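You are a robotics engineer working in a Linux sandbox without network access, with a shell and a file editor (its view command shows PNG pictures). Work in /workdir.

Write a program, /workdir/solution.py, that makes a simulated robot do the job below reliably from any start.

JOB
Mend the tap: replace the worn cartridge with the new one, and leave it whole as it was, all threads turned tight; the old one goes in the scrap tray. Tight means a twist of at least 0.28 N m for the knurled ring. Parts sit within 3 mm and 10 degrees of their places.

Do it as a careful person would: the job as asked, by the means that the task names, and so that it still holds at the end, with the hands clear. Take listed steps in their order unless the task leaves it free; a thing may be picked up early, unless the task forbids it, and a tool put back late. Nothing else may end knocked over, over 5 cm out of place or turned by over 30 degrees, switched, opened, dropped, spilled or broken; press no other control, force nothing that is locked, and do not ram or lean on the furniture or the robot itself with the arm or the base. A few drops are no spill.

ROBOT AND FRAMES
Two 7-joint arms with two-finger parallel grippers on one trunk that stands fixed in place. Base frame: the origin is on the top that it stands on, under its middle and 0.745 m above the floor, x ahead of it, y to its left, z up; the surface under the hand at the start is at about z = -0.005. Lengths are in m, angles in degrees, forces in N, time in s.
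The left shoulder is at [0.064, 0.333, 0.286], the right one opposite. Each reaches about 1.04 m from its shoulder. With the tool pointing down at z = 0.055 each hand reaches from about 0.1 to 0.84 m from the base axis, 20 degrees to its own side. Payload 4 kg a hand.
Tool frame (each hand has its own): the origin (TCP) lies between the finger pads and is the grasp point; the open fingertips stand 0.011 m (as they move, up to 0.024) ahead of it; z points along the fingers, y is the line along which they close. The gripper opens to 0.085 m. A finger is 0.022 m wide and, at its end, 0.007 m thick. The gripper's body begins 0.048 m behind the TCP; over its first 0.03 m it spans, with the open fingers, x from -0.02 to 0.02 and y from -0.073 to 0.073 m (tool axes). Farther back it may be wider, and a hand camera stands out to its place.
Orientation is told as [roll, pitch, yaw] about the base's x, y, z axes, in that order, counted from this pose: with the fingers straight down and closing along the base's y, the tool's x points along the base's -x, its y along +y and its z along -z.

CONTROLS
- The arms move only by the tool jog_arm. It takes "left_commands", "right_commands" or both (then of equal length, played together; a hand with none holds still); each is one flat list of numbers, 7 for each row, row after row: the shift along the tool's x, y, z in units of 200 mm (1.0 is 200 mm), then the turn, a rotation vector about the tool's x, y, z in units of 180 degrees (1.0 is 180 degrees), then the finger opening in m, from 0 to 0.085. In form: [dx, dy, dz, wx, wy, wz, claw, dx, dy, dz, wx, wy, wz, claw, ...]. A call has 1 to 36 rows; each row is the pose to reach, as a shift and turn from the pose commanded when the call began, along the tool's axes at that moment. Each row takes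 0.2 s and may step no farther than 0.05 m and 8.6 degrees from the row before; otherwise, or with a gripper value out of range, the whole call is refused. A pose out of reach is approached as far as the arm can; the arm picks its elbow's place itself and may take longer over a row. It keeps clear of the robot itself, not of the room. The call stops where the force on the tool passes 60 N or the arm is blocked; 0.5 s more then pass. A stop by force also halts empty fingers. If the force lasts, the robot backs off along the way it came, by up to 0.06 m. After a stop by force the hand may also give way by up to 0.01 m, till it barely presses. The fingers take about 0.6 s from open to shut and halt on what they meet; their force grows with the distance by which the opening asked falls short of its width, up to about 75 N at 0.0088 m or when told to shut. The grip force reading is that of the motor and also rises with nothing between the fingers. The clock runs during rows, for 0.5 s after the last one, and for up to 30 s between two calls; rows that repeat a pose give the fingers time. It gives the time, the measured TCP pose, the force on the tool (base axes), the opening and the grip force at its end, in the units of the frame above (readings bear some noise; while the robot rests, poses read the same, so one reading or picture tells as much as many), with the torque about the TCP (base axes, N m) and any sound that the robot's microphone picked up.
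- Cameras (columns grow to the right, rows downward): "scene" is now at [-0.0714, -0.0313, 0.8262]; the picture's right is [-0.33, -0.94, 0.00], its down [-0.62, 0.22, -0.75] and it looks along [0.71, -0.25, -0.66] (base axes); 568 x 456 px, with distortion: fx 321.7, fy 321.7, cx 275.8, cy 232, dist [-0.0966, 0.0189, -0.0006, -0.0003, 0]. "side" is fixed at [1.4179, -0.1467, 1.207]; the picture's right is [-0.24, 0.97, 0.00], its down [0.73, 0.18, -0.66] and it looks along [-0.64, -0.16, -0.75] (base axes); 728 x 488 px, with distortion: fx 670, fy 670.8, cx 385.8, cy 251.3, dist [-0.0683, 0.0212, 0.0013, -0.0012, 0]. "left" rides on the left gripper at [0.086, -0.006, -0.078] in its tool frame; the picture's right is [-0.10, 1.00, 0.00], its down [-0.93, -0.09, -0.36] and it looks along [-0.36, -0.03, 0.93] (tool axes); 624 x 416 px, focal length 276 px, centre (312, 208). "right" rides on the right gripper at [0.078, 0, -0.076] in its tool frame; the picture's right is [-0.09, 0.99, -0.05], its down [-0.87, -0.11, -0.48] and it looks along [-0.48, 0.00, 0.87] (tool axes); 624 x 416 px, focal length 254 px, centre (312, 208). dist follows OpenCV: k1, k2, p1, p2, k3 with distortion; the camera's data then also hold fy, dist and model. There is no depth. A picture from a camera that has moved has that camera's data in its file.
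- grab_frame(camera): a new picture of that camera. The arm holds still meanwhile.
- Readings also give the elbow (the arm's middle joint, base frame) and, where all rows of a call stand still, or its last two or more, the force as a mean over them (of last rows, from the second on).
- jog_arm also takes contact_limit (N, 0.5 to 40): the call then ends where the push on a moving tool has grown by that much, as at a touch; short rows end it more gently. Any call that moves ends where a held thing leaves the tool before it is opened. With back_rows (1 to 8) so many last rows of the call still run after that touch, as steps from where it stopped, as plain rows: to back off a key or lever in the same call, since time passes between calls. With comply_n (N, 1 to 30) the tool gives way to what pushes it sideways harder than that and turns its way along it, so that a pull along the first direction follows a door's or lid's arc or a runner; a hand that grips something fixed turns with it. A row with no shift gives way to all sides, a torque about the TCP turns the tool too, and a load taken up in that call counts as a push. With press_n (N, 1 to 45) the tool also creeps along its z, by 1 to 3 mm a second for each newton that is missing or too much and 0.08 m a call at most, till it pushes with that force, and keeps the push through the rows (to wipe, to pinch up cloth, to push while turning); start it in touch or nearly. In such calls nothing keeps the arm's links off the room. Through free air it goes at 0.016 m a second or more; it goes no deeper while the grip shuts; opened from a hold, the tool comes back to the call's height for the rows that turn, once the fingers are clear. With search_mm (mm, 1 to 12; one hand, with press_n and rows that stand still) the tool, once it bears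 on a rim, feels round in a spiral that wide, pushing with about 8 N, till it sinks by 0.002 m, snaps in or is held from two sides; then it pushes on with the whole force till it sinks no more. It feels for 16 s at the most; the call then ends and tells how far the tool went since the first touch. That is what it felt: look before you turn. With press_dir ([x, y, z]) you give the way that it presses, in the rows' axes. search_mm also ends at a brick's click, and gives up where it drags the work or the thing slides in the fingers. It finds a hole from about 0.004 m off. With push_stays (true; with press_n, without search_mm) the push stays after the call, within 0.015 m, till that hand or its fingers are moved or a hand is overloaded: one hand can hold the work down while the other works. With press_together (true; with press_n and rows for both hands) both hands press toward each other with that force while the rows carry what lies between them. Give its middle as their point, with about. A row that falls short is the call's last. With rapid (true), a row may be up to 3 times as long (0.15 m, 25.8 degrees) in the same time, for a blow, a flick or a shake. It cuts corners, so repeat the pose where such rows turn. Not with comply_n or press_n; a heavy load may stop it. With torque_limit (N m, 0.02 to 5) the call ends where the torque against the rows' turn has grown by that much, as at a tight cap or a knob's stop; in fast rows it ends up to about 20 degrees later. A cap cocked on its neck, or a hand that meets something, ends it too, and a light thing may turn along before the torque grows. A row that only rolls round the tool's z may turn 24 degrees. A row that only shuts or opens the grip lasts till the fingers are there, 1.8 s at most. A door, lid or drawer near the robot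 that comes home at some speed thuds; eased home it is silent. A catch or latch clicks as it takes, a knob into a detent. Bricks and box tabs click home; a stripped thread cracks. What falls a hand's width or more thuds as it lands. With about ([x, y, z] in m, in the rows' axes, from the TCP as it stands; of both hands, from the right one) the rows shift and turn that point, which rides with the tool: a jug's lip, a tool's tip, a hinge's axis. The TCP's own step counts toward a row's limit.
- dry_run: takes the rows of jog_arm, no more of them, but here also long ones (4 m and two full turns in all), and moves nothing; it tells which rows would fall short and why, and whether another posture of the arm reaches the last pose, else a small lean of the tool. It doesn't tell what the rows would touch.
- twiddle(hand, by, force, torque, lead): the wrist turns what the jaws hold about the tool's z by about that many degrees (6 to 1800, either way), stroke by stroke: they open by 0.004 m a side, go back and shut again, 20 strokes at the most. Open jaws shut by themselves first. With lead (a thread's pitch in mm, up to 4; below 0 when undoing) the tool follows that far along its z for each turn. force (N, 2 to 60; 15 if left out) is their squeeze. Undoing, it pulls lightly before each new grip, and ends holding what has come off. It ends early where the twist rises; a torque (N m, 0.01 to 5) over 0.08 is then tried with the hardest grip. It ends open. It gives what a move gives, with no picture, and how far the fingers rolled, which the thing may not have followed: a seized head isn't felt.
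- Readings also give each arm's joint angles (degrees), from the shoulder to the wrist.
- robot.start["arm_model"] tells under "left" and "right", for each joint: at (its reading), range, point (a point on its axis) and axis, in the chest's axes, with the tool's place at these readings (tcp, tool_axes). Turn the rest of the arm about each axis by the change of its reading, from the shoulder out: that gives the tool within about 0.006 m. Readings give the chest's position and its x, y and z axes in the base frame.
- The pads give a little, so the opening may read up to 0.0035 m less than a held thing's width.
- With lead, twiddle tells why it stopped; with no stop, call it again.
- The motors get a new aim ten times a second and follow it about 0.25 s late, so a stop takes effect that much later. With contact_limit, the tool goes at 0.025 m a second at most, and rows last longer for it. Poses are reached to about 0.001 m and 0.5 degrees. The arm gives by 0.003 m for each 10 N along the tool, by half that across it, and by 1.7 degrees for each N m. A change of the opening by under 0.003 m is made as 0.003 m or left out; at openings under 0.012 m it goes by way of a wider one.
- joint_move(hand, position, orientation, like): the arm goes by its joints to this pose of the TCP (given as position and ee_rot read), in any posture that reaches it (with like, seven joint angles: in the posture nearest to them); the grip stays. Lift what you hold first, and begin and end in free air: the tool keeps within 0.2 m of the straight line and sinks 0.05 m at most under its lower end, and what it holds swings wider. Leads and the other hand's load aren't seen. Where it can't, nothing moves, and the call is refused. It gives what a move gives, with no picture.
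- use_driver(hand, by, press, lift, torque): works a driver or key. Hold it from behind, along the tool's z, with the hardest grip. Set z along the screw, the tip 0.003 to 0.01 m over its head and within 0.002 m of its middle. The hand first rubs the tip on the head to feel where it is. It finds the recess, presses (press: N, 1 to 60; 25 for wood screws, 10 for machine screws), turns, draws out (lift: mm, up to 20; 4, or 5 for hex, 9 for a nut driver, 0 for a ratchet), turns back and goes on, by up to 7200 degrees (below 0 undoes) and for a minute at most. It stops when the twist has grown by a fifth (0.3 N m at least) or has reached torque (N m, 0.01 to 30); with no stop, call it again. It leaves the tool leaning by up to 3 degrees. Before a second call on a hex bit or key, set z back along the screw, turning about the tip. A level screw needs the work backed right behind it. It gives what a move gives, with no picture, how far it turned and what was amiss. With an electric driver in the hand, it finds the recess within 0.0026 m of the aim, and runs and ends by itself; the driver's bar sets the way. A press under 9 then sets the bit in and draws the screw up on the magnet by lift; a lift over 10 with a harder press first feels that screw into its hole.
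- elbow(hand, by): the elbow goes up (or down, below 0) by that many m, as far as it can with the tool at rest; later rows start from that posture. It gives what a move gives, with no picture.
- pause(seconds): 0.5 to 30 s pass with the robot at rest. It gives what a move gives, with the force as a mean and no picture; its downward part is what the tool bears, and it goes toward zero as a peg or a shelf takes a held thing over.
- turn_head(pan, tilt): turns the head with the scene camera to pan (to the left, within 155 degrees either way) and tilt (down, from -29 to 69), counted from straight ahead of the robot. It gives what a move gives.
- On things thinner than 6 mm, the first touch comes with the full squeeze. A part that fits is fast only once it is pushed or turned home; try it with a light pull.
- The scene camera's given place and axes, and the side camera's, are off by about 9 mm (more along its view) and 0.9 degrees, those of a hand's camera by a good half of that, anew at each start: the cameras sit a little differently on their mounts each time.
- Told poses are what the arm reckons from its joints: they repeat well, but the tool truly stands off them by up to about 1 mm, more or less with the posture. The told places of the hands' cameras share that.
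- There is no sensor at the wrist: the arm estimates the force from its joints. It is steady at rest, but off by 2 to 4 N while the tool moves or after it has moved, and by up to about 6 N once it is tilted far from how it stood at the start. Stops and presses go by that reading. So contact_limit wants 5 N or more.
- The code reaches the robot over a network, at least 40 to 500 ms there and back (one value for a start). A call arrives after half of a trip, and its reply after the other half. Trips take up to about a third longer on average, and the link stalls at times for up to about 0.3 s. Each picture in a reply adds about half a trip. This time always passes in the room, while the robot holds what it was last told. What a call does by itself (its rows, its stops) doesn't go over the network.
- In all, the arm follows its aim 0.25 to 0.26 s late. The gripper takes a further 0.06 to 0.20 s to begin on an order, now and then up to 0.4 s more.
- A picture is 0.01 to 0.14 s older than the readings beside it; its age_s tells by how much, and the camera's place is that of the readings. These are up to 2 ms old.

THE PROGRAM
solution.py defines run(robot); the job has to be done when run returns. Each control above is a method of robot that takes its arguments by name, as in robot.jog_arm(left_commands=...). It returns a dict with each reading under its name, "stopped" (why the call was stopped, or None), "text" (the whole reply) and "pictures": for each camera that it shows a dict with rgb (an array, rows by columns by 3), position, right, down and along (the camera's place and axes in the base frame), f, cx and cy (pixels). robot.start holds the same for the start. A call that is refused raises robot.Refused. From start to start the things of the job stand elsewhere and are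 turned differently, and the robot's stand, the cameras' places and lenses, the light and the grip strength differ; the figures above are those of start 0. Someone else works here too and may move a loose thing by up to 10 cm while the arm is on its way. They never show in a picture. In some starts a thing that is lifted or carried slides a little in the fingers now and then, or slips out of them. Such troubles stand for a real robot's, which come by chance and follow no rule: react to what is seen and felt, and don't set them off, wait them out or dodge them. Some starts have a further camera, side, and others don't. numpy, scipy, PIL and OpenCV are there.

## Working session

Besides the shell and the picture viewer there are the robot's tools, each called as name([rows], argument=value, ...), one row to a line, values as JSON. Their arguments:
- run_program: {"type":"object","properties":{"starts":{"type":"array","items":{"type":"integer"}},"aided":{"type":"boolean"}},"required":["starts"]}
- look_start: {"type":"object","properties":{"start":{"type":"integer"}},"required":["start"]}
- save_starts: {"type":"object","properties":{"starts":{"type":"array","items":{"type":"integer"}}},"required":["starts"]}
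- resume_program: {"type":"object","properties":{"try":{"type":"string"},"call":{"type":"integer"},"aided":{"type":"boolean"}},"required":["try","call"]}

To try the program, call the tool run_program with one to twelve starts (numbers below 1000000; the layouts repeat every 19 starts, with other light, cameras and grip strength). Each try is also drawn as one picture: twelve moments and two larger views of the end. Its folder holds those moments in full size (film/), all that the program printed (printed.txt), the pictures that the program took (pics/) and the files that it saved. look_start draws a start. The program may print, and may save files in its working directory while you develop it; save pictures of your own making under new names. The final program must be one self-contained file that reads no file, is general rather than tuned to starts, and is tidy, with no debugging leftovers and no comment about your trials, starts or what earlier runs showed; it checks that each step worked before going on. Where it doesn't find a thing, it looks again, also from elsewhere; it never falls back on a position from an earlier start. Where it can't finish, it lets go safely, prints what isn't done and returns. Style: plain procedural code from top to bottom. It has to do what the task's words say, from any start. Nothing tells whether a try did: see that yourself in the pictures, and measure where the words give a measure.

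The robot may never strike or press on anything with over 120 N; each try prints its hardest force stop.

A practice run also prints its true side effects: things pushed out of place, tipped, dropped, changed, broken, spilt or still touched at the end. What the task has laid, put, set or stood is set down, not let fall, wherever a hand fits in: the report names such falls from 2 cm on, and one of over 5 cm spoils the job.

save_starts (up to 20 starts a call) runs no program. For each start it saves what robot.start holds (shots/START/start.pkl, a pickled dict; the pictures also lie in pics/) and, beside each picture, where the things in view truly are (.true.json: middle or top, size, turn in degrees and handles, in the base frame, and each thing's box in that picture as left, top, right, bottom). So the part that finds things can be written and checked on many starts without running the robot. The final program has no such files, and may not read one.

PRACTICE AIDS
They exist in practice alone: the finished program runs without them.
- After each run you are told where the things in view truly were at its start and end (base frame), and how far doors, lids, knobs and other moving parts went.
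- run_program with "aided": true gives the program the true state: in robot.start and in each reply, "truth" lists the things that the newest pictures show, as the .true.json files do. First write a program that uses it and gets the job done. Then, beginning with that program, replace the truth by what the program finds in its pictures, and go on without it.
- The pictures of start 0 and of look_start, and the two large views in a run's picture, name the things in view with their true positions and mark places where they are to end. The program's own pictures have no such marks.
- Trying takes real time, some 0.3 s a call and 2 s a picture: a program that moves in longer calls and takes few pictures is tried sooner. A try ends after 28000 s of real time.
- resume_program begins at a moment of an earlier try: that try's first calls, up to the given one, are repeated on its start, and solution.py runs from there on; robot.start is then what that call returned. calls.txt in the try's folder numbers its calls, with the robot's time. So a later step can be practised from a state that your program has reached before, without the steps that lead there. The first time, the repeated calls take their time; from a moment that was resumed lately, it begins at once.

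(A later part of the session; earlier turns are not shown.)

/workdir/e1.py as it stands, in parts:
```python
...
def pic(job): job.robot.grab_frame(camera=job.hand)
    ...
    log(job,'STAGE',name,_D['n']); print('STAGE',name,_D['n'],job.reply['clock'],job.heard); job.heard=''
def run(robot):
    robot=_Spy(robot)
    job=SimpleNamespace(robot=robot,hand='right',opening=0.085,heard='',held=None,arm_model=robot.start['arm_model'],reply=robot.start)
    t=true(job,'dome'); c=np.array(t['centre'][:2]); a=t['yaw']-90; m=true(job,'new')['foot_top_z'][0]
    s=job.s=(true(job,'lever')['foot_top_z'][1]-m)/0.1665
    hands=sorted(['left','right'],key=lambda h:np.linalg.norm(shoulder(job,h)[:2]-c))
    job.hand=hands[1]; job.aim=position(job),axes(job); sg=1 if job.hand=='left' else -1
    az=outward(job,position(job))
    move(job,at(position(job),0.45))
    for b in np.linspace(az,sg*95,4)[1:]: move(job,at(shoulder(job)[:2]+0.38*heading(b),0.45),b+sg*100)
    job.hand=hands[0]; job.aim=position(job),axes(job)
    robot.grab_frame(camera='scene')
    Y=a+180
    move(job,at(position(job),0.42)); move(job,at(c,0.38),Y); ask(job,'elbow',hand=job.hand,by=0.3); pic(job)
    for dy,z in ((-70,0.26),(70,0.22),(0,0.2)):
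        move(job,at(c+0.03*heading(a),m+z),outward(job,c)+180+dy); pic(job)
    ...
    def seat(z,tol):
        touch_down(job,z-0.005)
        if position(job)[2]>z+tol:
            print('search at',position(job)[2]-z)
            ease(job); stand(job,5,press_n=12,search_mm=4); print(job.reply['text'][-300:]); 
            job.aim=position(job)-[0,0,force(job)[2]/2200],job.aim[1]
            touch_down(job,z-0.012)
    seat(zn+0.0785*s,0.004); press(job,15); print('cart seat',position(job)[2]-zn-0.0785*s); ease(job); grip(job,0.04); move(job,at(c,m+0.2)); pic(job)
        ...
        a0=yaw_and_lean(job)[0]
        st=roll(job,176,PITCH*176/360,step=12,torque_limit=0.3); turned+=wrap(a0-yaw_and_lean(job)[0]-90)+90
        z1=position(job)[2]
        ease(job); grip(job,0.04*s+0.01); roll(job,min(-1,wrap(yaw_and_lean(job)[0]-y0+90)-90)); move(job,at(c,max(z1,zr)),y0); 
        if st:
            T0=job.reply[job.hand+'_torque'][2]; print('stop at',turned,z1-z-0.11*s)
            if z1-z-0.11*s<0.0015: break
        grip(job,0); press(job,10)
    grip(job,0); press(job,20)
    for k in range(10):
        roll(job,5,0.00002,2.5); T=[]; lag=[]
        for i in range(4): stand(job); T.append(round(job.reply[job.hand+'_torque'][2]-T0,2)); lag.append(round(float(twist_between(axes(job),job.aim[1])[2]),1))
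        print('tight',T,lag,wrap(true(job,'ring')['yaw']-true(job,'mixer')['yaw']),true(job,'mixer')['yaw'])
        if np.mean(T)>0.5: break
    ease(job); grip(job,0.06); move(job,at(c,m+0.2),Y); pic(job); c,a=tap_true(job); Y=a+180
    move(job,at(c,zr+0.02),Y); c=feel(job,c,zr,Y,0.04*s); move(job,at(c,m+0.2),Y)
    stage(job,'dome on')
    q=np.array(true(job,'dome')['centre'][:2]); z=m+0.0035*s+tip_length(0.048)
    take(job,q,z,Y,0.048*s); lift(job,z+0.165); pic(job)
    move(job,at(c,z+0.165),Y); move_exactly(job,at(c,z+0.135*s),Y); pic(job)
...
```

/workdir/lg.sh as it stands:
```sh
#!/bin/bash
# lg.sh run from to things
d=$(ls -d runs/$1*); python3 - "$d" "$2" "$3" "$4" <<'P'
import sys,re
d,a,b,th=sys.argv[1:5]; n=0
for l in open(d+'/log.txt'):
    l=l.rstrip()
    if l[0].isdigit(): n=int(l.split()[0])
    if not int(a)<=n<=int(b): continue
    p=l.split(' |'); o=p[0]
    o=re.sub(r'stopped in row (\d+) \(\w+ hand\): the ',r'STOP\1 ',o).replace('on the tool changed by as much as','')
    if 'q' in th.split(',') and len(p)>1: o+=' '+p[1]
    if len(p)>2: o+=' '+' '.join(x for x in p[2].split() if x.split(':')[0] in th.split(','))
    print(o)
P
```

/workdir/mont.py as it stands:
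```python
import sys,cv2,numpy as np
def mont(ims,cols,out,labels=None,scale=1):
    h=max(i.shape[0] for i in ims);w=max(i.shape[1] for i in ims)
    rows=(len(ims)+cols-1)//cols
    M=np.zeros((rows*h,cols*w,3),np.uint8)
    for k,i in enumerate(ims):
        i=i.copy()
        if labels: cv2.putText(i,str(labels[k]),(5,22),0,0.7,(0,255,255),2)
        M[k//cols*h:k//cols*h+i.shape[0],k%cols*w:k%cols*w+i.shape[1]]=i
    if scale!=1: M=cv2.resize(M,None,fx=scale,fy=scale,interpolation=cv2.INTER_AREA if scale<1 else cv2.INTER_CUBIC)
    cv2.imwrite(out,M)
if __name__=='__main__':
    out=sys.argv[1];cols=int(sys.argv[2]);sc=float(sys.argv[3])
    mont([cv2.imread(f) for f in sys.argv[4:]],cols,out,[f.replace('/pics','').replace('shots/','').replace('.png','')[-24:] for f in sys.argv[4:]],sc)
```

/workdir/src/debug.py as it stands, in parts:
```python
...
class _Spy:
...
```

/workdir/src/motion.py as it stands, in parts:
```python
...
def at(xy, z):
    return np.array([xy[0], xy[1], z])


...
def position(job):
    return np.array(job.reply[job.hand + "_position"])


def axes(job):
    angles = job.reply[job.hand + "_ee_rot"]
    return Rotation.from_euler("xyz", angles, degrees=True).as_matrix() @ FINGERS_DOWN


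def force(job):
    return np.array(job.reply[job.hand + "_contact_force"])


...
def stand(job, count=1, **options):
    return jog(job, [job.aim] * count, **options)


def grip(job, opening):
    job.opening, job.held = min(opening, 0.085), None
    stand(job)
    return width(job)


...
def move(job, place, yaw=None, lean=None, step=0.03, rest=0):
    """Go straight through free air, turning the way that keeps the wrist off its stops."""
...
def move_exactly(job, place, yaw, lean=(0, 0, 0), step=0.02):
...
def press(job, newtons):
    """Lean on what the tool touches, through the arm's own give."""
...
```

```bash
cd /workdir && ./lg.sh 018 131 200 mixe,new | sed 's/ T \[[^]]*\]//' | cut -c1-170; ./lg.sh 018 245 312 mixe,knur | cut -c1-190 | awk 'NR<30 || NR%5==0'
```

```text
131 move<move_exactly<feel t 193.1 [506.7 -113.6 137.5] [0.0 0.0 -102.2] F [0.2 0.1 0.9] w 36.0   new:603,9,32/114/0 mixe:540,-121,54/78/0
132 move<move_exactly<feel t 194.5 [505.7 -113.8 138.6] [0.0 0.0 -101.7] F [0.5 -0.1 1.1] w 36.0   new:603,9,32/114/0 mixe:540,-121,54/78/0
133 grip<feel t 195.7 [506.2 -113.9 138.8] [0.1 0.0 -101.7] F [1.8 -1.4 0.7] w 23.7   new:603,9,32/114/0 mixe:540,-121,54/78/0
134 feel t 196.6 [506.2 -113.9 138.8] [0.1 0.0 -101.7] F [2.4 -1.5 0.7] w 23.7   new:603,9,32/114/0 mixe:540,-121,54/78/0
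135 grip<feel t 197.6 [505.6 -113.7 138.4] [0.1 0.0 -101.7] F [0.9 -1.0 1.6] w 35.2   new:603,9,32/114/0 mixe:540,-121,54/78/0
136 move<move_exactly<feel t 200.9 [505.9 -114.0 138.5] [-0.2 -0.2 168.2] F [-1.4 -1.0 1.2] w 35.2   new:603,9,32/114/0 mixe:540,-121,54/78/0
137 grip<feel t 202.1 [506.0 -113.6 138.5] [-0.2 -0.2 168.2] F [-0.8 0.5 2.8] w 23.7   new:603,9,32/114/0 mixe:540,-121,54/78/0
138 feel t 203.1 [506.0 -113.7 138.5] [-0.3 -0.1 168.2] F [-0.8 1.1 2.7] w 23.7   new:603,9,32/114/0 mixe:540,-121,54/78/0
139 grip<feel t 204.1 [506.0 -113.9 138.3] [0.2 -0.1 168.2] F [-0.9 0.3 0.9] w 35.2   new:603,9,32/114/0 mixe:540,-121,54/78/0
140 move<move_exactly t 205.5 [505.9 -113.9 138.4] [0.2 0.0 168.2] F [-1.0 0.2 1.0] w 35.2   new:603,9,32/114/0 mixe:540,-121,54/78/0
141 grip t 206.7 [506.0 -113.7 138.5] [0.2 0.0 168.2] F [-0.5 0.7 1.1] w 23.7   new:603,9,32/114/0 mixe:540,-121,54/78/0
142 pic right pic
143 shift t 207.7 [506.0 -113.7 138.5] [0.2 0.0 168.2] F [1.2 1.7 -7.2] w 23.7   new:603,9,32/114/0 mixe:540,-121,54/78/0
144 shift t 208.7 [505.8 -113.9 139.0] [0.1 -0.1 168.2] F [3.2 2.8 -14.2] w 23.7   new:603,9,32/114/0 mixe:540,-121,54/78/0
145 shift t 209.6 [505.3 -113.8 142.7] [0.2 -0.3 168.3] F [2.4 2.6 -14.8] w 23.7   new:603,9,32/114/0 mixe:540,-121,54/78/0
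146 shift t 210.6 [505.4 -113.8 146.1] [0.2 -0.3 168.3] F [2.0 3.2 -15.2] w 23.7   new:603,9,32/114/0 mixe:540,-121,54/78/0
147 shift t 211.6 [505.5 -114.0 155.2] [0.2 -0.3 168.2] F [-0.1 2.1 -14.7] w 23.7   new:603,9,32/114/0 mixe:540,-121,54/78/0
148 shift<lift t 213.9 [505.7 -113.8 180.9] [0.2 0.0 168.2] F [-0.3 -0.3 0.1] w 23.7   new:603,9,32/114/0 mixe:540,-121,54/78/0
149 move<lift t 214.9 [506.3 -113.8 198.3] [0.2 0.0 168.2] F [-0.8 0.6 -1.4] w 23.7   new:603,9,32/114/0 mixe:540,-121,54/78/0
150 pic right pic
151 move<put t 217.3 [514.3 108.3 198.1] [0.1 -0.3 -136.0] F [-2.2 -1.4 -0.3] w 23.7   new:603,9,32/114/0 mixe:540,-121,54/78/0
152 pic right pic<put
153 move<put t 219.1 [514.4 108.4 72.3] [0.1 -0.3 -136.1] F [-0.5 -0.1 1.1] w 23.7   new:603,9,32/114/0 mixe:540,-121,54/78/0
154 shift<touch_down<put t 221.1 [514.4 108.7 64.0] [0.1 -0.2 -136.1] F [0.6 -0.4 2.3] w 23.7 STOP7 force    new:603,9,32/114/0 mixe:540,-121,54/78/0
155 shift<touch_down<put t 221.9 [514.6 108.9 64.0] [0.2 -0.2 -136.1] F [-0.1 -0.8 5.3] w 23.7   new:603,9,32/114/0 mixe:540,-121,54/78/0
156 shift<ease<put t 222.7 [514.8 107.7 63.8] [0.1 -0.2 -136.1] F [-0.1 0.2 0.8] w 23.7   new:603,9,32/114/0 mixe:540,-121,54/78/0
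157 grip<put t 223.6 [514.4 108.4 63.8] [-0.1 -0.1 -136.1] F [-1.1 -0.1 1.5] w 38.4   new:603,9,32/114/0 mixe:540,-121,54/78/0
158 move<put t 224.6 [514.0 107.7 108.5] [-0.2 0.0 -136.1] F [-0.7 0.1 1.1] w 38.4   new:603,9,32/114/0 mixe:540,-121,54/78/0
159 pic right pic<put
## STAGE new 159
160 move t 225.9 [514.0 107.2 197.5] [-0.1 0.0 -136.1] F [0.2 0.2 0.1] w 38.4   new:603,9,32/114/0 mixe:540,-121,54/78/0
161 move t 227.4 [601.8 8.4 196.8] [-0.2 0.0 -148.2] F [-1.3 -0.3 0.3] w 85.1   new:603,9,32/114/0 mixe:540,-121,54/78/0
162 pic right pic
163 move t 230.9 [601.9 8.9 122.2] [0.1 -0.2 102.0] F [-0.7 -0.6 2.0] w 85.1   new:603,9,32/114/0 mixe:540,-121,54/78/0
164 pic right pic
165 move t 235.8 [601.9 8.6 121.9] [0.3 -0.1 -86.6] F [-2.1 -1.5 2.0] w 85.1   new:603,9,32/114/0 mixe:540,-121,54/78/0
166 move t 237.6 [601.8 8.7 121.6] [0.0 0.1 -37.8] F [-0.2 -0.2 -0.3] w 85.1   new:603,9,32/114/0 mixe:540,-121,54/78/0
167 pic right pic
168 move<take t 241.4 [601.6 9.1 122.0] [-0.1 0.0 -156.0] F [-0.4 1.1 1.3] w 85.1   new:603,9,32/114/0 mixe:540,-121,54/78/0
169 move<take t 244.1 [601.4 8.8 122.5] [0.1 0.0 -65.7] F [-1.3 0.5 1.2] w 85.1   new:603,9,32/114/0 mixe:540,-121,54/78/0
170 pic right pic<take
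171 move<move_exactly<take t 246.0 [602.1 8.2 77.4] [0.1 -0.1 -65.8] F [-0.8 -1.1 2.3] w 29.6   new:603,9,32/114/0 mixe:540,-121,54/78/0
172 move<move_exactly<take t 247.4 [602.1 8.3 77.5] [0.1 -0.1 -66.3] F [-0.8 -0.7 1.6] w 29.6   new:603,9,32/114/0 mixe:540,-121,54/78/0
173 grip<take t 248.5 [602.1 8.2 77.5] [0.2 -0.1 -66.3] F [-0.7 -0.7 1.5] w 8.8   new:603,9,32/114/0 mixe:540,-121,54/78/0
174 grip<take t 249.5 [602.1 8.2 77.5] [0.2 -0.1 -66.3] F [-0.9 -0.6 1.6] w 30.4   new:603,9,32/114/0 mixe:540,-121,54/78/0
175 move<move_exactly<take t 252.8 [601.7 8.6 77.9] [-0.1 0.0 -156.1] F [-0.9 -0.8 2.3] w 30.4   new:603,9,32/114/0 mixe:540,-121,54/78/0
176 pic right pic<take
177 grip<take t 254.1 [601.7 8.6 77.7] [-0.1 -0.1 -156.1] F [-0.9 -0.8 2.4] w 8.8   new:603,9,32/114/0 mixe:540,-121,54/78/0
178 shift<lift t 256.5 [601.1 8.5 95.9] [-0.1 -0.1 -156.1] F [-1.4 -2.2 -0.8] w 8.8   new:603,9,50/114/0 mixe:540,-121,54/78/0
179 move<lift t 258.6 [602.1 8.5 213.2] [-0.1 -0.1 -156.1] F [-0.8 -0.3 0.7] w 8.8   new:603,9,168/114/0 mixe:540,-121,54/78/0
180 pic right pic
## felt [ 0.50623153 -0.11374837] true [ 0.50608618 -0.1137914 ]
181 move t 260.5 [505.3 -113.5 213.1] [-0.1 0.1 167.9] F [-0.8 0.1 1.4] w 8.8   new:507,-114,168/78/0 mixe:540,-121,54/78/0
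182 pic right pic
183 move<move_exactly t 262.0 [506.0 -113.2 196.6] [0.0 0.1 168.1] F [-1.0 0.4 0.7] w 8.8   new:507,-114,151/78/0 mixe:540,-121,54/78/0
184 move<move_exactly t 263.3 [505.9 -113.3 195.3] [0.0 0.1 168.1] F [-0.6 0.8 1.1] w 8.8   new:507,-114,150/78/0 mixe:540,-121,54/78/0
185 move<move_exactly t 264.7 [505.8 -114.2 196.4] [0.0 0.1 168.1] F [-1.7 -0.4 2.1] w 8.8   new:508,-115,151/78/0 mixe:540,-121,54/78/0
186 pic right pic
187 shift<touch_down<seat t 267.6 [506.0 -113.3 175.4] [-0.1 -0.1 167.6] F [-0.7 0.0 -2.8] w 8.8 STOP11 force   new:507,-114,130/78/0 mixe:540,-121,54/78/0
188 shift<touch_down<seat t 268.5 [505.9 -113.5 175.4] [-0.2 -0.1 167.7] F [-2.1 -0.8 4.3] w 8.8   new:507,-114,130/78/0 mixe:540,-121,54/78/0
189 shift<ease<seat t 269.3 [505.9 -113.5 175.4] [-0.2 -0.1 167.7] F [-0.4 0.1 -1.8] w 8.8   new:507,-114,130/78/0 mixe:540,-121,54/78/0
190 seat t 273.5 [505.9 -113.3 156.0] [0.5 -0.2 167.6] F [-0.4 -0.1 1.9] w 8.8 stopped in row 5 (right hand): it sank and bears again or is held from two {'the right tool
191 shift<touch_down<seat t 274.6 [506.0 -113.2 156.0] [0.5 -0.2 167.6] F [-0.3 0.0 2.2] w 8.8 STOP3 force    new:507,-114,111/78/0 mixe:540,-121,54/78/0
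192 shift<touch_down<seat t 275.4 [506.0 -113.2 156.0] [0.6 -0.2 167.6] F [-1.1 -0.6 5.9] w 8.8   new:507,-114,111/78/0 mixe:540,-121,54/78/0
193 shift<press t 276.3 [506.0 -113.2 155.9] [0.6 -0.2 167.6] F [-3.2 -1.8 13.6] w 8.8   new:507,-114,111/78/0 mixe:540,-121,54/78/0
194 shift<ease t 277.3 [506.0 -113.2 156.0] [0.5 -0.2 167.6] F [0.2 0.5 0.4] w 8.8   new:507,-114,111/78/0 mixe:540,-121,54/78/0
195 grip t 278.5 [506.3 -113.2 156.9] [0.5 -0.2 167.6] F [-1.4 0.2 1.2] w 40.3   new:507,-114,111/78/0 mixe:540,-121,54/78/0
196 move t 279.4 [506.6 -113.4 198.1] [0.5 -0.1 167.6] F [0.1 -1.2 -1.2] w 40.3   new:507,-114,111/78/0 mixe:540,-121,54/78/0
197 pic right pic
## STAGE ring on 197
198 move<take t 281.9 [552.0 -373.6 200.0] [0.5 -0.2 167.7] F [-1.8 0.9 1.1] w 84.8   new:507,-114,111/78/0 mixe:540,-121,54/78/0
199 move<take t 284.9 [552.1 -372.2 72.7] [-0.2 0.2 -102.0] F [-1.6 0.4 2.0] w 84.8   new:507,-114,111/78/0 mixe:540,-121,54/78/0
200 pic right pic<take
245 roll t 363.6 [506.4 -114.2 139.4] [0.0 0.2 -66.1] F [-2.4 -0.7 1.7] T [-0.02 -0.54 -0.24] w 49.6   knur:506,-113,116/-114/0 mixe:540,-121,54/78/0
246 move t 364.3 [506.3 -114.2 139.3] [0.0 0.2 -66.1] F [-2.1 -0.8 1.7] T [-0.05 -0.5 -0.23] w 49.6   knur:506,-113,116/-114/0 mixe:540,-121,54/78/0
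247 grip t 365.3 [506.5 -114.1 139.5] [0.0 0.2 -66.1] F [-1.3 -0.8 2.5] T [-0.05 -0.56 -0.11] w 41.3   knur:506,-113,116/-114/0 mixe:540,-121,54/78/0
248 shift<press t 366.3 [506.5 -114.1 139.5] [0.0 0.2 -66.1] F [-2.2 -2.0 8.1] T [-0.01 -0.51 -0.11] w 41.3   knur:506,-113,116/-114/0 mixe:540,-121,54/78/0
249 roll t 371.0 [506.1 -113.4 138.8] [-0.2 -0.1 118.0] F [-2.1 -0.7 9.7] T [-0.43 -0.15 -0.02] w 41.3   knur:506,-113,115/70/0 mixe:540,-121,54/78/0
250 shift<ease t 371.8 [506.1 -113.4 138.8] [-0.2 -0.1 117.9] F [-0.5 0.4 3.4] T [-0.34 -0.24 -0.01] w 41.3   knur:506,-113,115/70/0 mixe:540,-121,54/78/0
251 grip t 372.8 [506.1 -113.4 138.8] [-0.3 -0.1 117.9] F [-0.2 0.8 3.2] T [-0.39 -0.24 -0.05] w 49.9   knur:506,-113,115/70/0 mixe:540,-121,54/78/0
252 roll t 376.1 [506.7 -113.9 138.8] [0.0 0.3 -66.1] F [0.5 -1.4 0.7] T [0.09 0.0 -0.11] w 49.9   knur:506,-113,115/70/0 mixe:540,-121,54/78/0
253 move t 376.9 [506.6 -113.9 139.0] [0.0 0.2 -66.3] F [0.6 -1.5 0.6] T [0.09 -0.01 -0.12] w 49.9   knur:506,-113,115/70/0 mixe:540,-121,54/78/0
254 grip t 378.6 [506.5 -113.9 139.1] [-0.1 0.2 -66.3] F [0.1 -1.1 1.2] T [-0.03 -0.02 -0.08] w 41.3   knur:506,-113,115/70/0 mixe:540,-121,54/78/0
255 shift<press t 379.6 [506.5 -113.9 139.1] [-0.1 0.2 -66.3] F [-0.7 -1.9 6.2] T [-0.05 0.02 -0.12] w 41.3   knur:506,-113,115/70/0 mixe:540,-121,54/78/0
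256 shift<press t 380.3 [506.5 -113.9 139.1] [-0.1 0.2 -66.3] F [-1.6 -2.4 10.0] T [-0.13 0.07 -0.09] w 41.3   knur:506,-113,115/70/0 mixe:540,-121,54/78/0
257 roll t 383.9 [506.0 -113.3 138.5] [-0.2 -0.2 117.9] F [-2.6 -2.8 11.8] T [0.01 -0.06 -0.06] w 41.3   knur:506,-113,114/-106/0 mixe:540,-121,54/78/0
258 shift<ease t 384.9 [506.0 -113.3 138.5] [-0.2 -0.2 117.9] F [-0.3 -0.9 2.4] T [0.05 -0.14 -0.09] w 41.3   knur:506,-113,114/-106/0 mixe:540,-121,54/78/0
259 grip t 386.0 [506.0 -113.3 138.4] [-0.2 -0.2 117.9] F [-0.5 -1.1 2.1] T [0.06 -0.16 -0.1] w 49.9   knur:506,-113,114/-106/0 mixe:540,-121,54/78/0
260 roll t 389.4 [506.2 -113.5 138.9] [0.0 0.3 -66.2] F [-0.7 -0.8 1.0] T [0.08 -0.21 -0.1] w 49.9   knur:506,-113,114/-106/0 mixe:540,-121,54/78/0
261 move t 390.2 [506.2 -113.6 138.8] [0.0 0.2 -66.4] F [-0.6 -0.8 0.8] T [0.07 -0.2 -0.09] w 49.9   knur:506,-113,114/-106/0 mixe:540,-121,54/78/0
262 grip t 391.9 [506.3 -113.5 139.0] [0.0 0.2 -66.4] F [-0.7 -1.0 1.0] T [0.12 -0.29 -0.09] w 40.8   knur:506,-113,114/-106/0 mixe:540,-121,54/78/0
263 shift<press t 392.9 [506.3 -113.5 139.0] [0.0 0.2 -66.4] F [-2.2 -2.7 8.8] T [0.14 -0.16 -0.07] w 40.8   knur:506,-113,114/-106/0 mixe:540,-121,54/78/0
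264 roll t 395.1 [506.7 -113.3 137.6] [-0.2 0.0 -145.6] F [-2.0 0.5 0.9] T [0.01 -0.34 -0.57] w 39.7 STOP8 torque grew by the amount asked; the com  knur:506,-113,114/-176/0 mixe:540,-121,54
265 shift<ease t 395.9 [506.7 -113.3 137.7] [-0.2 0.0 -145.5] F [-0.8 1.6 -6.7] T [-0.18 -0.47 -0.31] w 39.7   knur:506,-113,114/-176/0 mixe:540,-121,54/78/0
266 grip t 397.3 [506.7 -113.3 137.8] [-0.2 0.0 -145.5] F [-1.8 0.2 0.8] T [0.0 -0.41 -0.07] w 49.9   knur:506,-113,114/-176/0 mixe:540,-121,54/78/0
267 roll t 399.2 [506.7 -113.6 140.0] [-0.1 0.4 -65.6] F [-1.2 -0.7 1.1] T [0.04 -0.3 -0.1] w 49.9   knur:506,-113,114/-176/0 mixe:540,-121,54/78/0
268 move t 399.9 [506.8 -113.4 140.9] [-0.1 0.4 -65.6] F [-0.2 -0.7 0.3] T [0.09 -0.25 -0.19] w 49.9   knur:506,-113,114/-176/0 mixe:540,-121,54/78/0
269 grip t 401.1 [506.5 -113.6 141.0] [-0.2 0.4 -65.6] F [0.5 -0.4 0.1] T [0.04 -0.32 -0.28] w 40.8   knur:506,-113,114/-176/0 mixe:540,-121,54/78/0
270 shift<press t 402.5 [506.5 -113.6 141.0] [-0.1 0.3 -65.5] F [-1.9 -3.4 15.2] T [-0.09 0.02 -0.02] w 40.8   knur:506,-113,114/-176/0 mixe:540,-121,54/78/0
271 shift<press t 403.2 [506.5 -113.6 141.0] [-0.1 0.3 -65.5] F [-2.7 -4.0 18.8] T [-0.08 -0.05 -0.05] w 40.8   knur:506,-113,114/-176/0 mixe:540,-121,54/78/0
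272 roll t 404.2 [506.3 -113.4 139.3] [0.1 0.2 -69.8] F [-2.3 -3.4 15.3] T [-0.24 0.18 0.33] w 41.3   knur:506,-113,114/-176/0 mixe:540,-121,54/78/0
273  t 405.1 [506.3 -113.3 139.3] [0.1 0.2 -69.9] F [-2.4 -3.0 15.3] T [-0.21 0.14 0.28] w 41.3   knur:506,-113,114/-176/0 mixe:540,-121,54/78/0
274  t 405.9 [506.3 -113.3 139.3] [0.1 0.2 -70.0] F [-2.4 -2.9 15.5] T [-0.3 0.3 0.17] w 41.3   knur:506,-113,114/-176/0 mixe:540,-121,54/78/0
279  t 410.0 [506.4 -112.7 138.1] [0.1 0.2 -75.3] F [-2.8 -1.8 15.6] T [-0.23 -0.32 0.34] w 41.3   knur:506,-113,114/-176/0 mixe:540,-121,54/78/0
284  t 414.1 [506.1 -112.4 137.1] [0.3 0.4 -80.5] F [-2.1 -2.8 13.9] T [0.03 -0.22 -0.07] w 40.3   knur:506,-113,114/-176/0 mixe:540,-121,54/78/0
289  t 418.1 [506.4 -112.6 136.1] [0.0 0.2 -85.3] F [-2.7 -0.1 10.9] T [-0.07 -0.55 0.2] w 40.0   knur:506,-113,114/-176/0 mixe:540,-121,54/78/0
294  t 422.1 [506.4 -112.6 135.7] [0.0 0.3 -89.5] F [-0.9 0.0 9.8] T [-0.2 -0.1 0.74] w 40.0   knur:506,-113,114/-178/0 mixe:540,-121,54/78/0
299 move t 428.7 [506.1 -113.1 197.1] [-0.1 0.2 167.9] F [0.3 0.3 2.2] T [-0.15 -0.12 -0.21] w 60.0   knur:506,-113,114/-178/0 mixe:540,-121,54/78/0
304 feel t 435.8 [506.3 -113.8 136.2] [0.2 0.0 -101.9] F [-0.2 -0.8 0.9] T [0.06 -0.06 -0.26] w 41.3   knur:506,-113,114/-178/0 mixe:540,-121,54/78/0
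309 grip<feel t 444.1 [506.5 -113.7 136.1] [-0.3 0.0 168.2] F [-0.2 0.3 1.2] T [-0.18 -0.28 -0.08] w 52.0   knur:506,-113,114/-178/0 mixe:540,-121,54/78/0
```

```bash
cd /workdir && cat > pm.py <<'E'
import sys,pickle,glob,cv2
from mont import mont
run=glob.glob('runs/'+sys.argv[1]+'*')[0]; a,b=int(sys.argv[2]),int(sys.argv[3]); cols=int(sys.argv[4]); sc=float(sys.argv[5])
ims=[];lab=[]
for f in sorted(glob.glob(run+'/p[0-9]*.pkl')):
    n=int(f.split('/p')[-1][:-4])
    if a<=n<=b:
        p=pickle.load(open(f,'rb')); ims.append(cv2.resize(p['rgb'][:,:,::-1],(624,416)) if p['rgb'].shape[0]!=416 else p['rgb'][:,:,::-1]); lab.append(n)
mont(ims,cols,'tmp/m.png',lab,sc); print(lab)
E
python3 pm.py 018 0 160 4 0.7
```

```text
[5, 10, 12, 14, 16, 26, 29, 31, 38, 41, 44, 47, 49, 56, 59, 117, 119, 126, 129, 142, 150, 152, 159]
```

View /workdir/tmp/m.png

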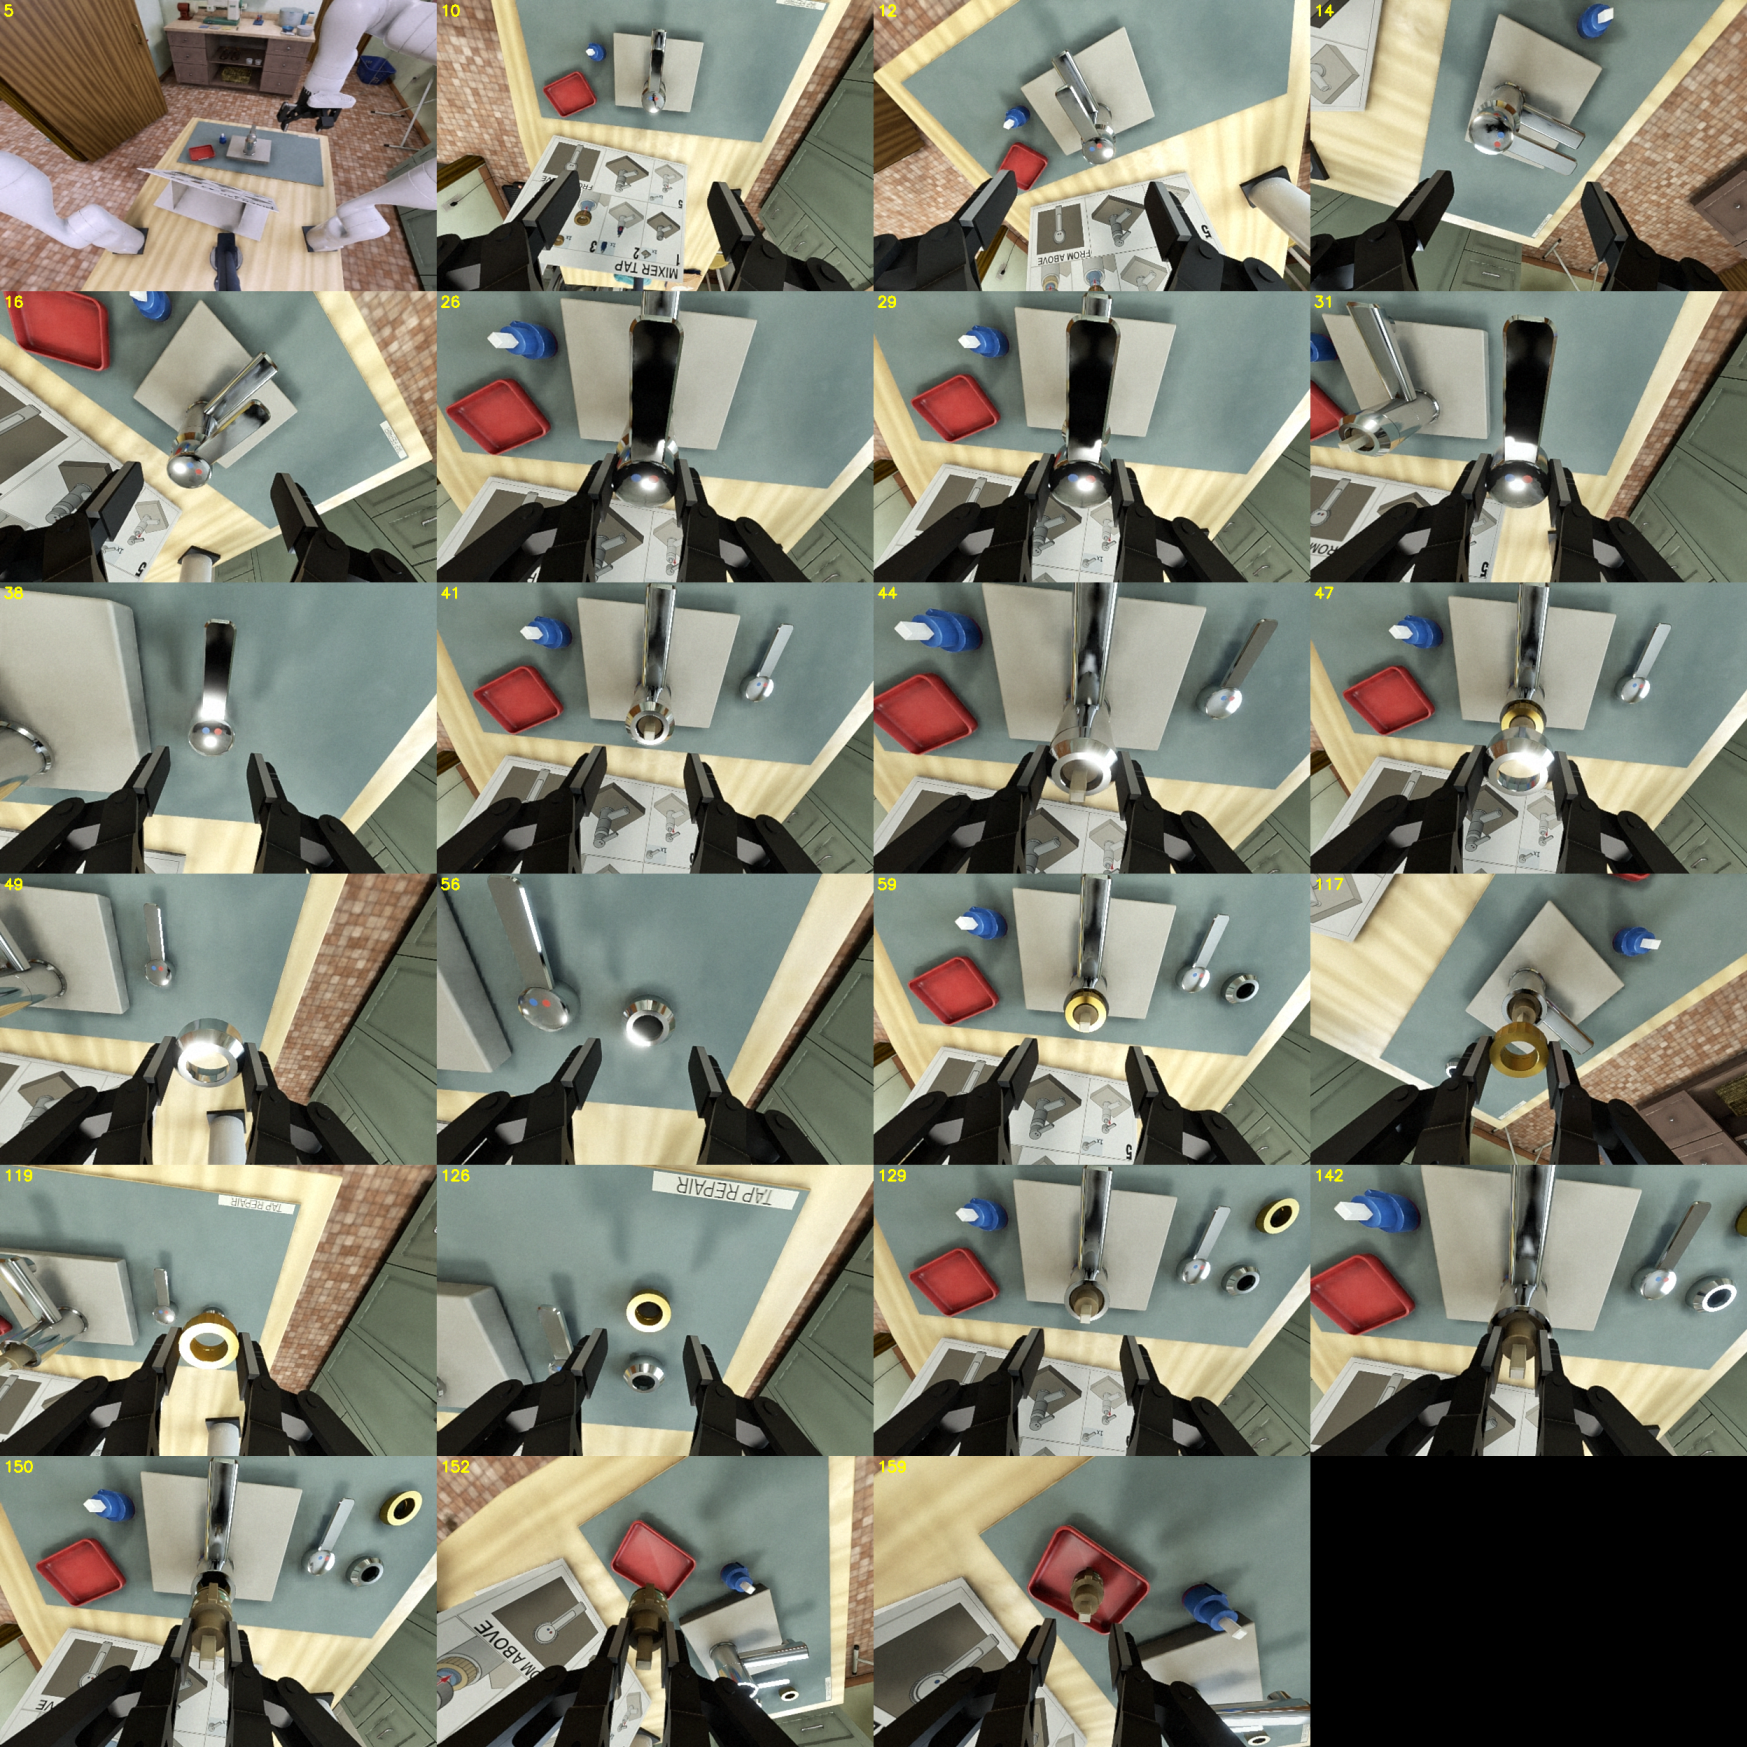

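```bash
cd /workdir && python3 pm.py 018 160 400 4 0.7; ./lg.sh 018 270 300 knur | sed 's/F \[[^ ]* [^ ]* /Fz [/' | cut -c1-150 | awk 'NR%2==0'
```

```text
[162, 164, 167, 170, 176, 180, 182, 186, 197, 200, 207, 211, 213, 217, 300, 313, 318, 322, 326, 336, 339, 341, 343, 347, 352, 362]
271 shift<press t 403.2 [506.5 -113.6 141.0] [-0.1 0.3 -65.5] Fz [18.8] T [-0.08 -0.05 -0.05] w 40.8   knur:506,-113,114/-176/0
273  t 405.1 [506.3 -113.3 139.3] [0.1 0.2 -69.9] Fz [15.3] T [-0.21 0.14 0.28] w 41.3   knur:506,-113,114/-176/0
275  t 406.7 [506.3 -113.3 139.3] [0.1 0.2 -70.0] Fz [15.3] T [-0.21 0.15 0.24] w 41.3   knur:506,-113,114/-176/0
277 roll t 408.5 [506.4 -112.8 138.1] [0.0 0.2 -75.1] Fz [15.3] T [-0.17 -0.19 0.23] w 41.3   knur:506,-113,114/-176/0
279  t 410.0 [506.4 -112.7 138.1] [0.1 0.2 -75.3] Fz [15.6] T [-0.23 -0.32 0.34] w 41.3   knur:506,-113,114/-176/0
281  t 411.6 [506.4 -112.7 138.0] [0.1 0.2 -75.3] Fz [15.5] T [-0.29 -0.22 0.18] w 41.3   knur:506,-113,114/-176/0
283  t 413.3 [506.1 -112.5 137.1] [0.3 0.4 -80.5] Fz [13.9] T [0.05 -0.26 -0.01] w 40.3   knur:506,-113,114/-176/0
285  t 414.8 [506.1 -112.4 137.1] [0.3 0.4 -80.6] Fz [13.9] T [0.08 -0.27 -0.01] w 40.3   knur:506,-113,114/-176/0
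287 roll t 416.5 [506.3 -112.6 136.2] [0.1 0.2 -85.1] Fz [11.4] T [-0.13 -0.48 0.22] w 40.0   knur:506,-113,114/-176/0
289  t 418.1 [506.4 -112.6 136.1] [0.0 0.2 -85.3] Fz [10.9] T [-0.07 -0.55 0.2] w 40.0   knur:506,-113,114/-176/0
291  t 419.6 [506.4 -112.6 136.1] [0.0 0.2 -85.4] Fz [11.2] T [-0.22 -0.3 -0.04] w 40.0   knur:506,-113,114/-176/0
293  t 421.3 [506.4 -112.6 135.7] [0.0 0.3 -89.4] Fz [9.8] T [-0.16 -0.04 0.71] w 40.0   knur:506,-113,114/-178/0
295  t 422.8 [506.4 -112.6 135.7] [0.1 0.3 -89.6] Fz [9.9] T [-0.23 -0.09 0.67] w 40.0   knur:506,-113,114/-178/0
297 shift<ease t 424.4 [506.4 -112.6 135.7] [0.1 0.3 -89.7] Fz [0.8] T [-0.19 -0.39 0.34] w 40.0   knur:506,-113,114/-178/0
299 move t 428.7 [506.1 -113.1 197.1] [-0.1 0.2 167.9] Fz [2.2] T [-0.15 -0.12 -0.21] w 60.0   knur:506,-113,114/-178/0
```

View /workdir/tmp/m.png

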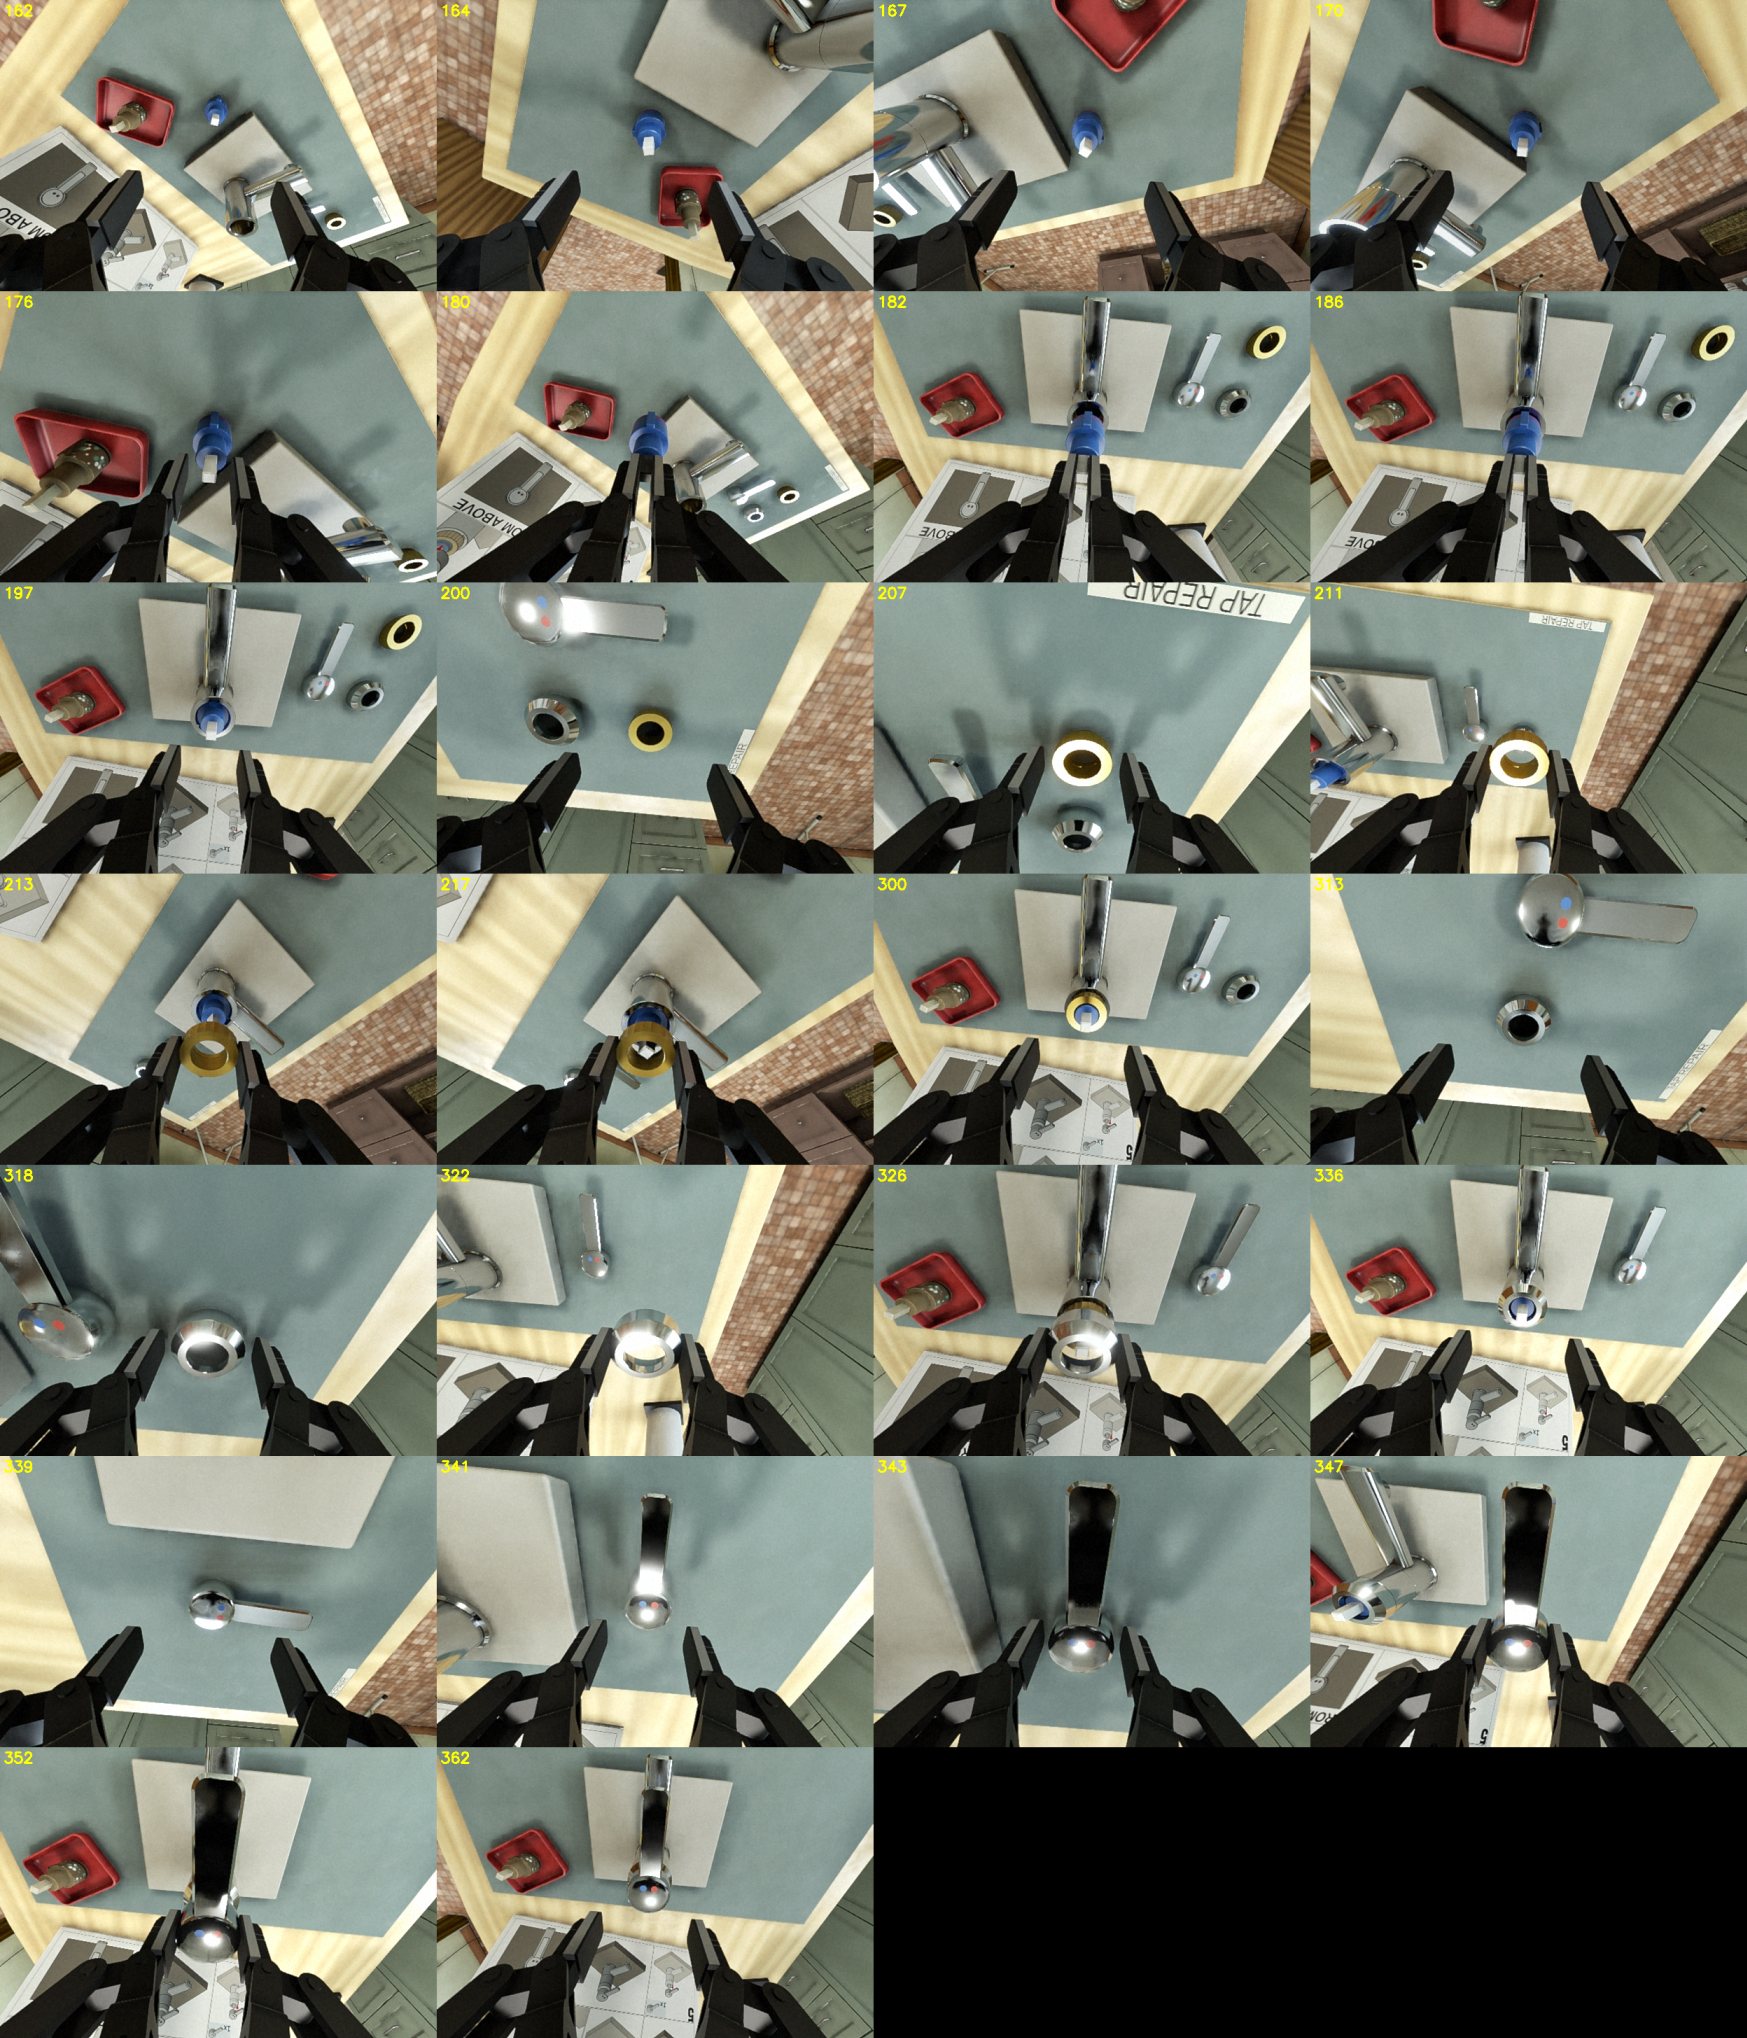

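```bash
cd /workdir && python3 - <<'E'
s=open('e1.py').read()
s=s.replace("job.aim=position(job)-[0,0,force(job)[2]/2200],job.aim[1]\n","job.aim=position(job),axes(job)\n")
s=s.replace("    grip(job,0); press(job,20)\n","    job.aim=position(job),axes(job); move_exactly(job,at(c,zr-0.001),y0); T0=job.reply[job.hand+'_torque'][2]; grip(job,0); press(job,15)\n")
s=s.replace("for i in range(4): stand(job); T.append","for i in range(2): stand(job); T.append")
s=s.replace("def run(robot):\n    robot=_Spy(robot)\n    job=SimpleNamespace(robot=robot,hand='right',opening=0.085,heard='',held=None,arm_model=robot.start['arm_model'],reply=robot.start)\n",
"""def run(robot):
    robot=_Spy(robot)
    job=SimpleNamespace(robot=robot,hand='right',opening=0.085,heard='',held=None,arm_model=robot.start['arm_model'],reply=robot.start)
    try: work(job,robot)
    except Trouble as e:
        print('TROUBLE',e,_D['n'],job.heard); grip(job,0.085); pic(job); move(job,at(position(job),0.22)); pic(job); move(job,at(position(job),0.33)); pic(job); robot.grab_frame(camera='scene')
def work(job,robot):
""")
open('e1.py','w').write(s)
E
cat src/motion.py src/debug.py e1.py > solution.py; python3 -c "import solution"
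```

```text
(no output)
```

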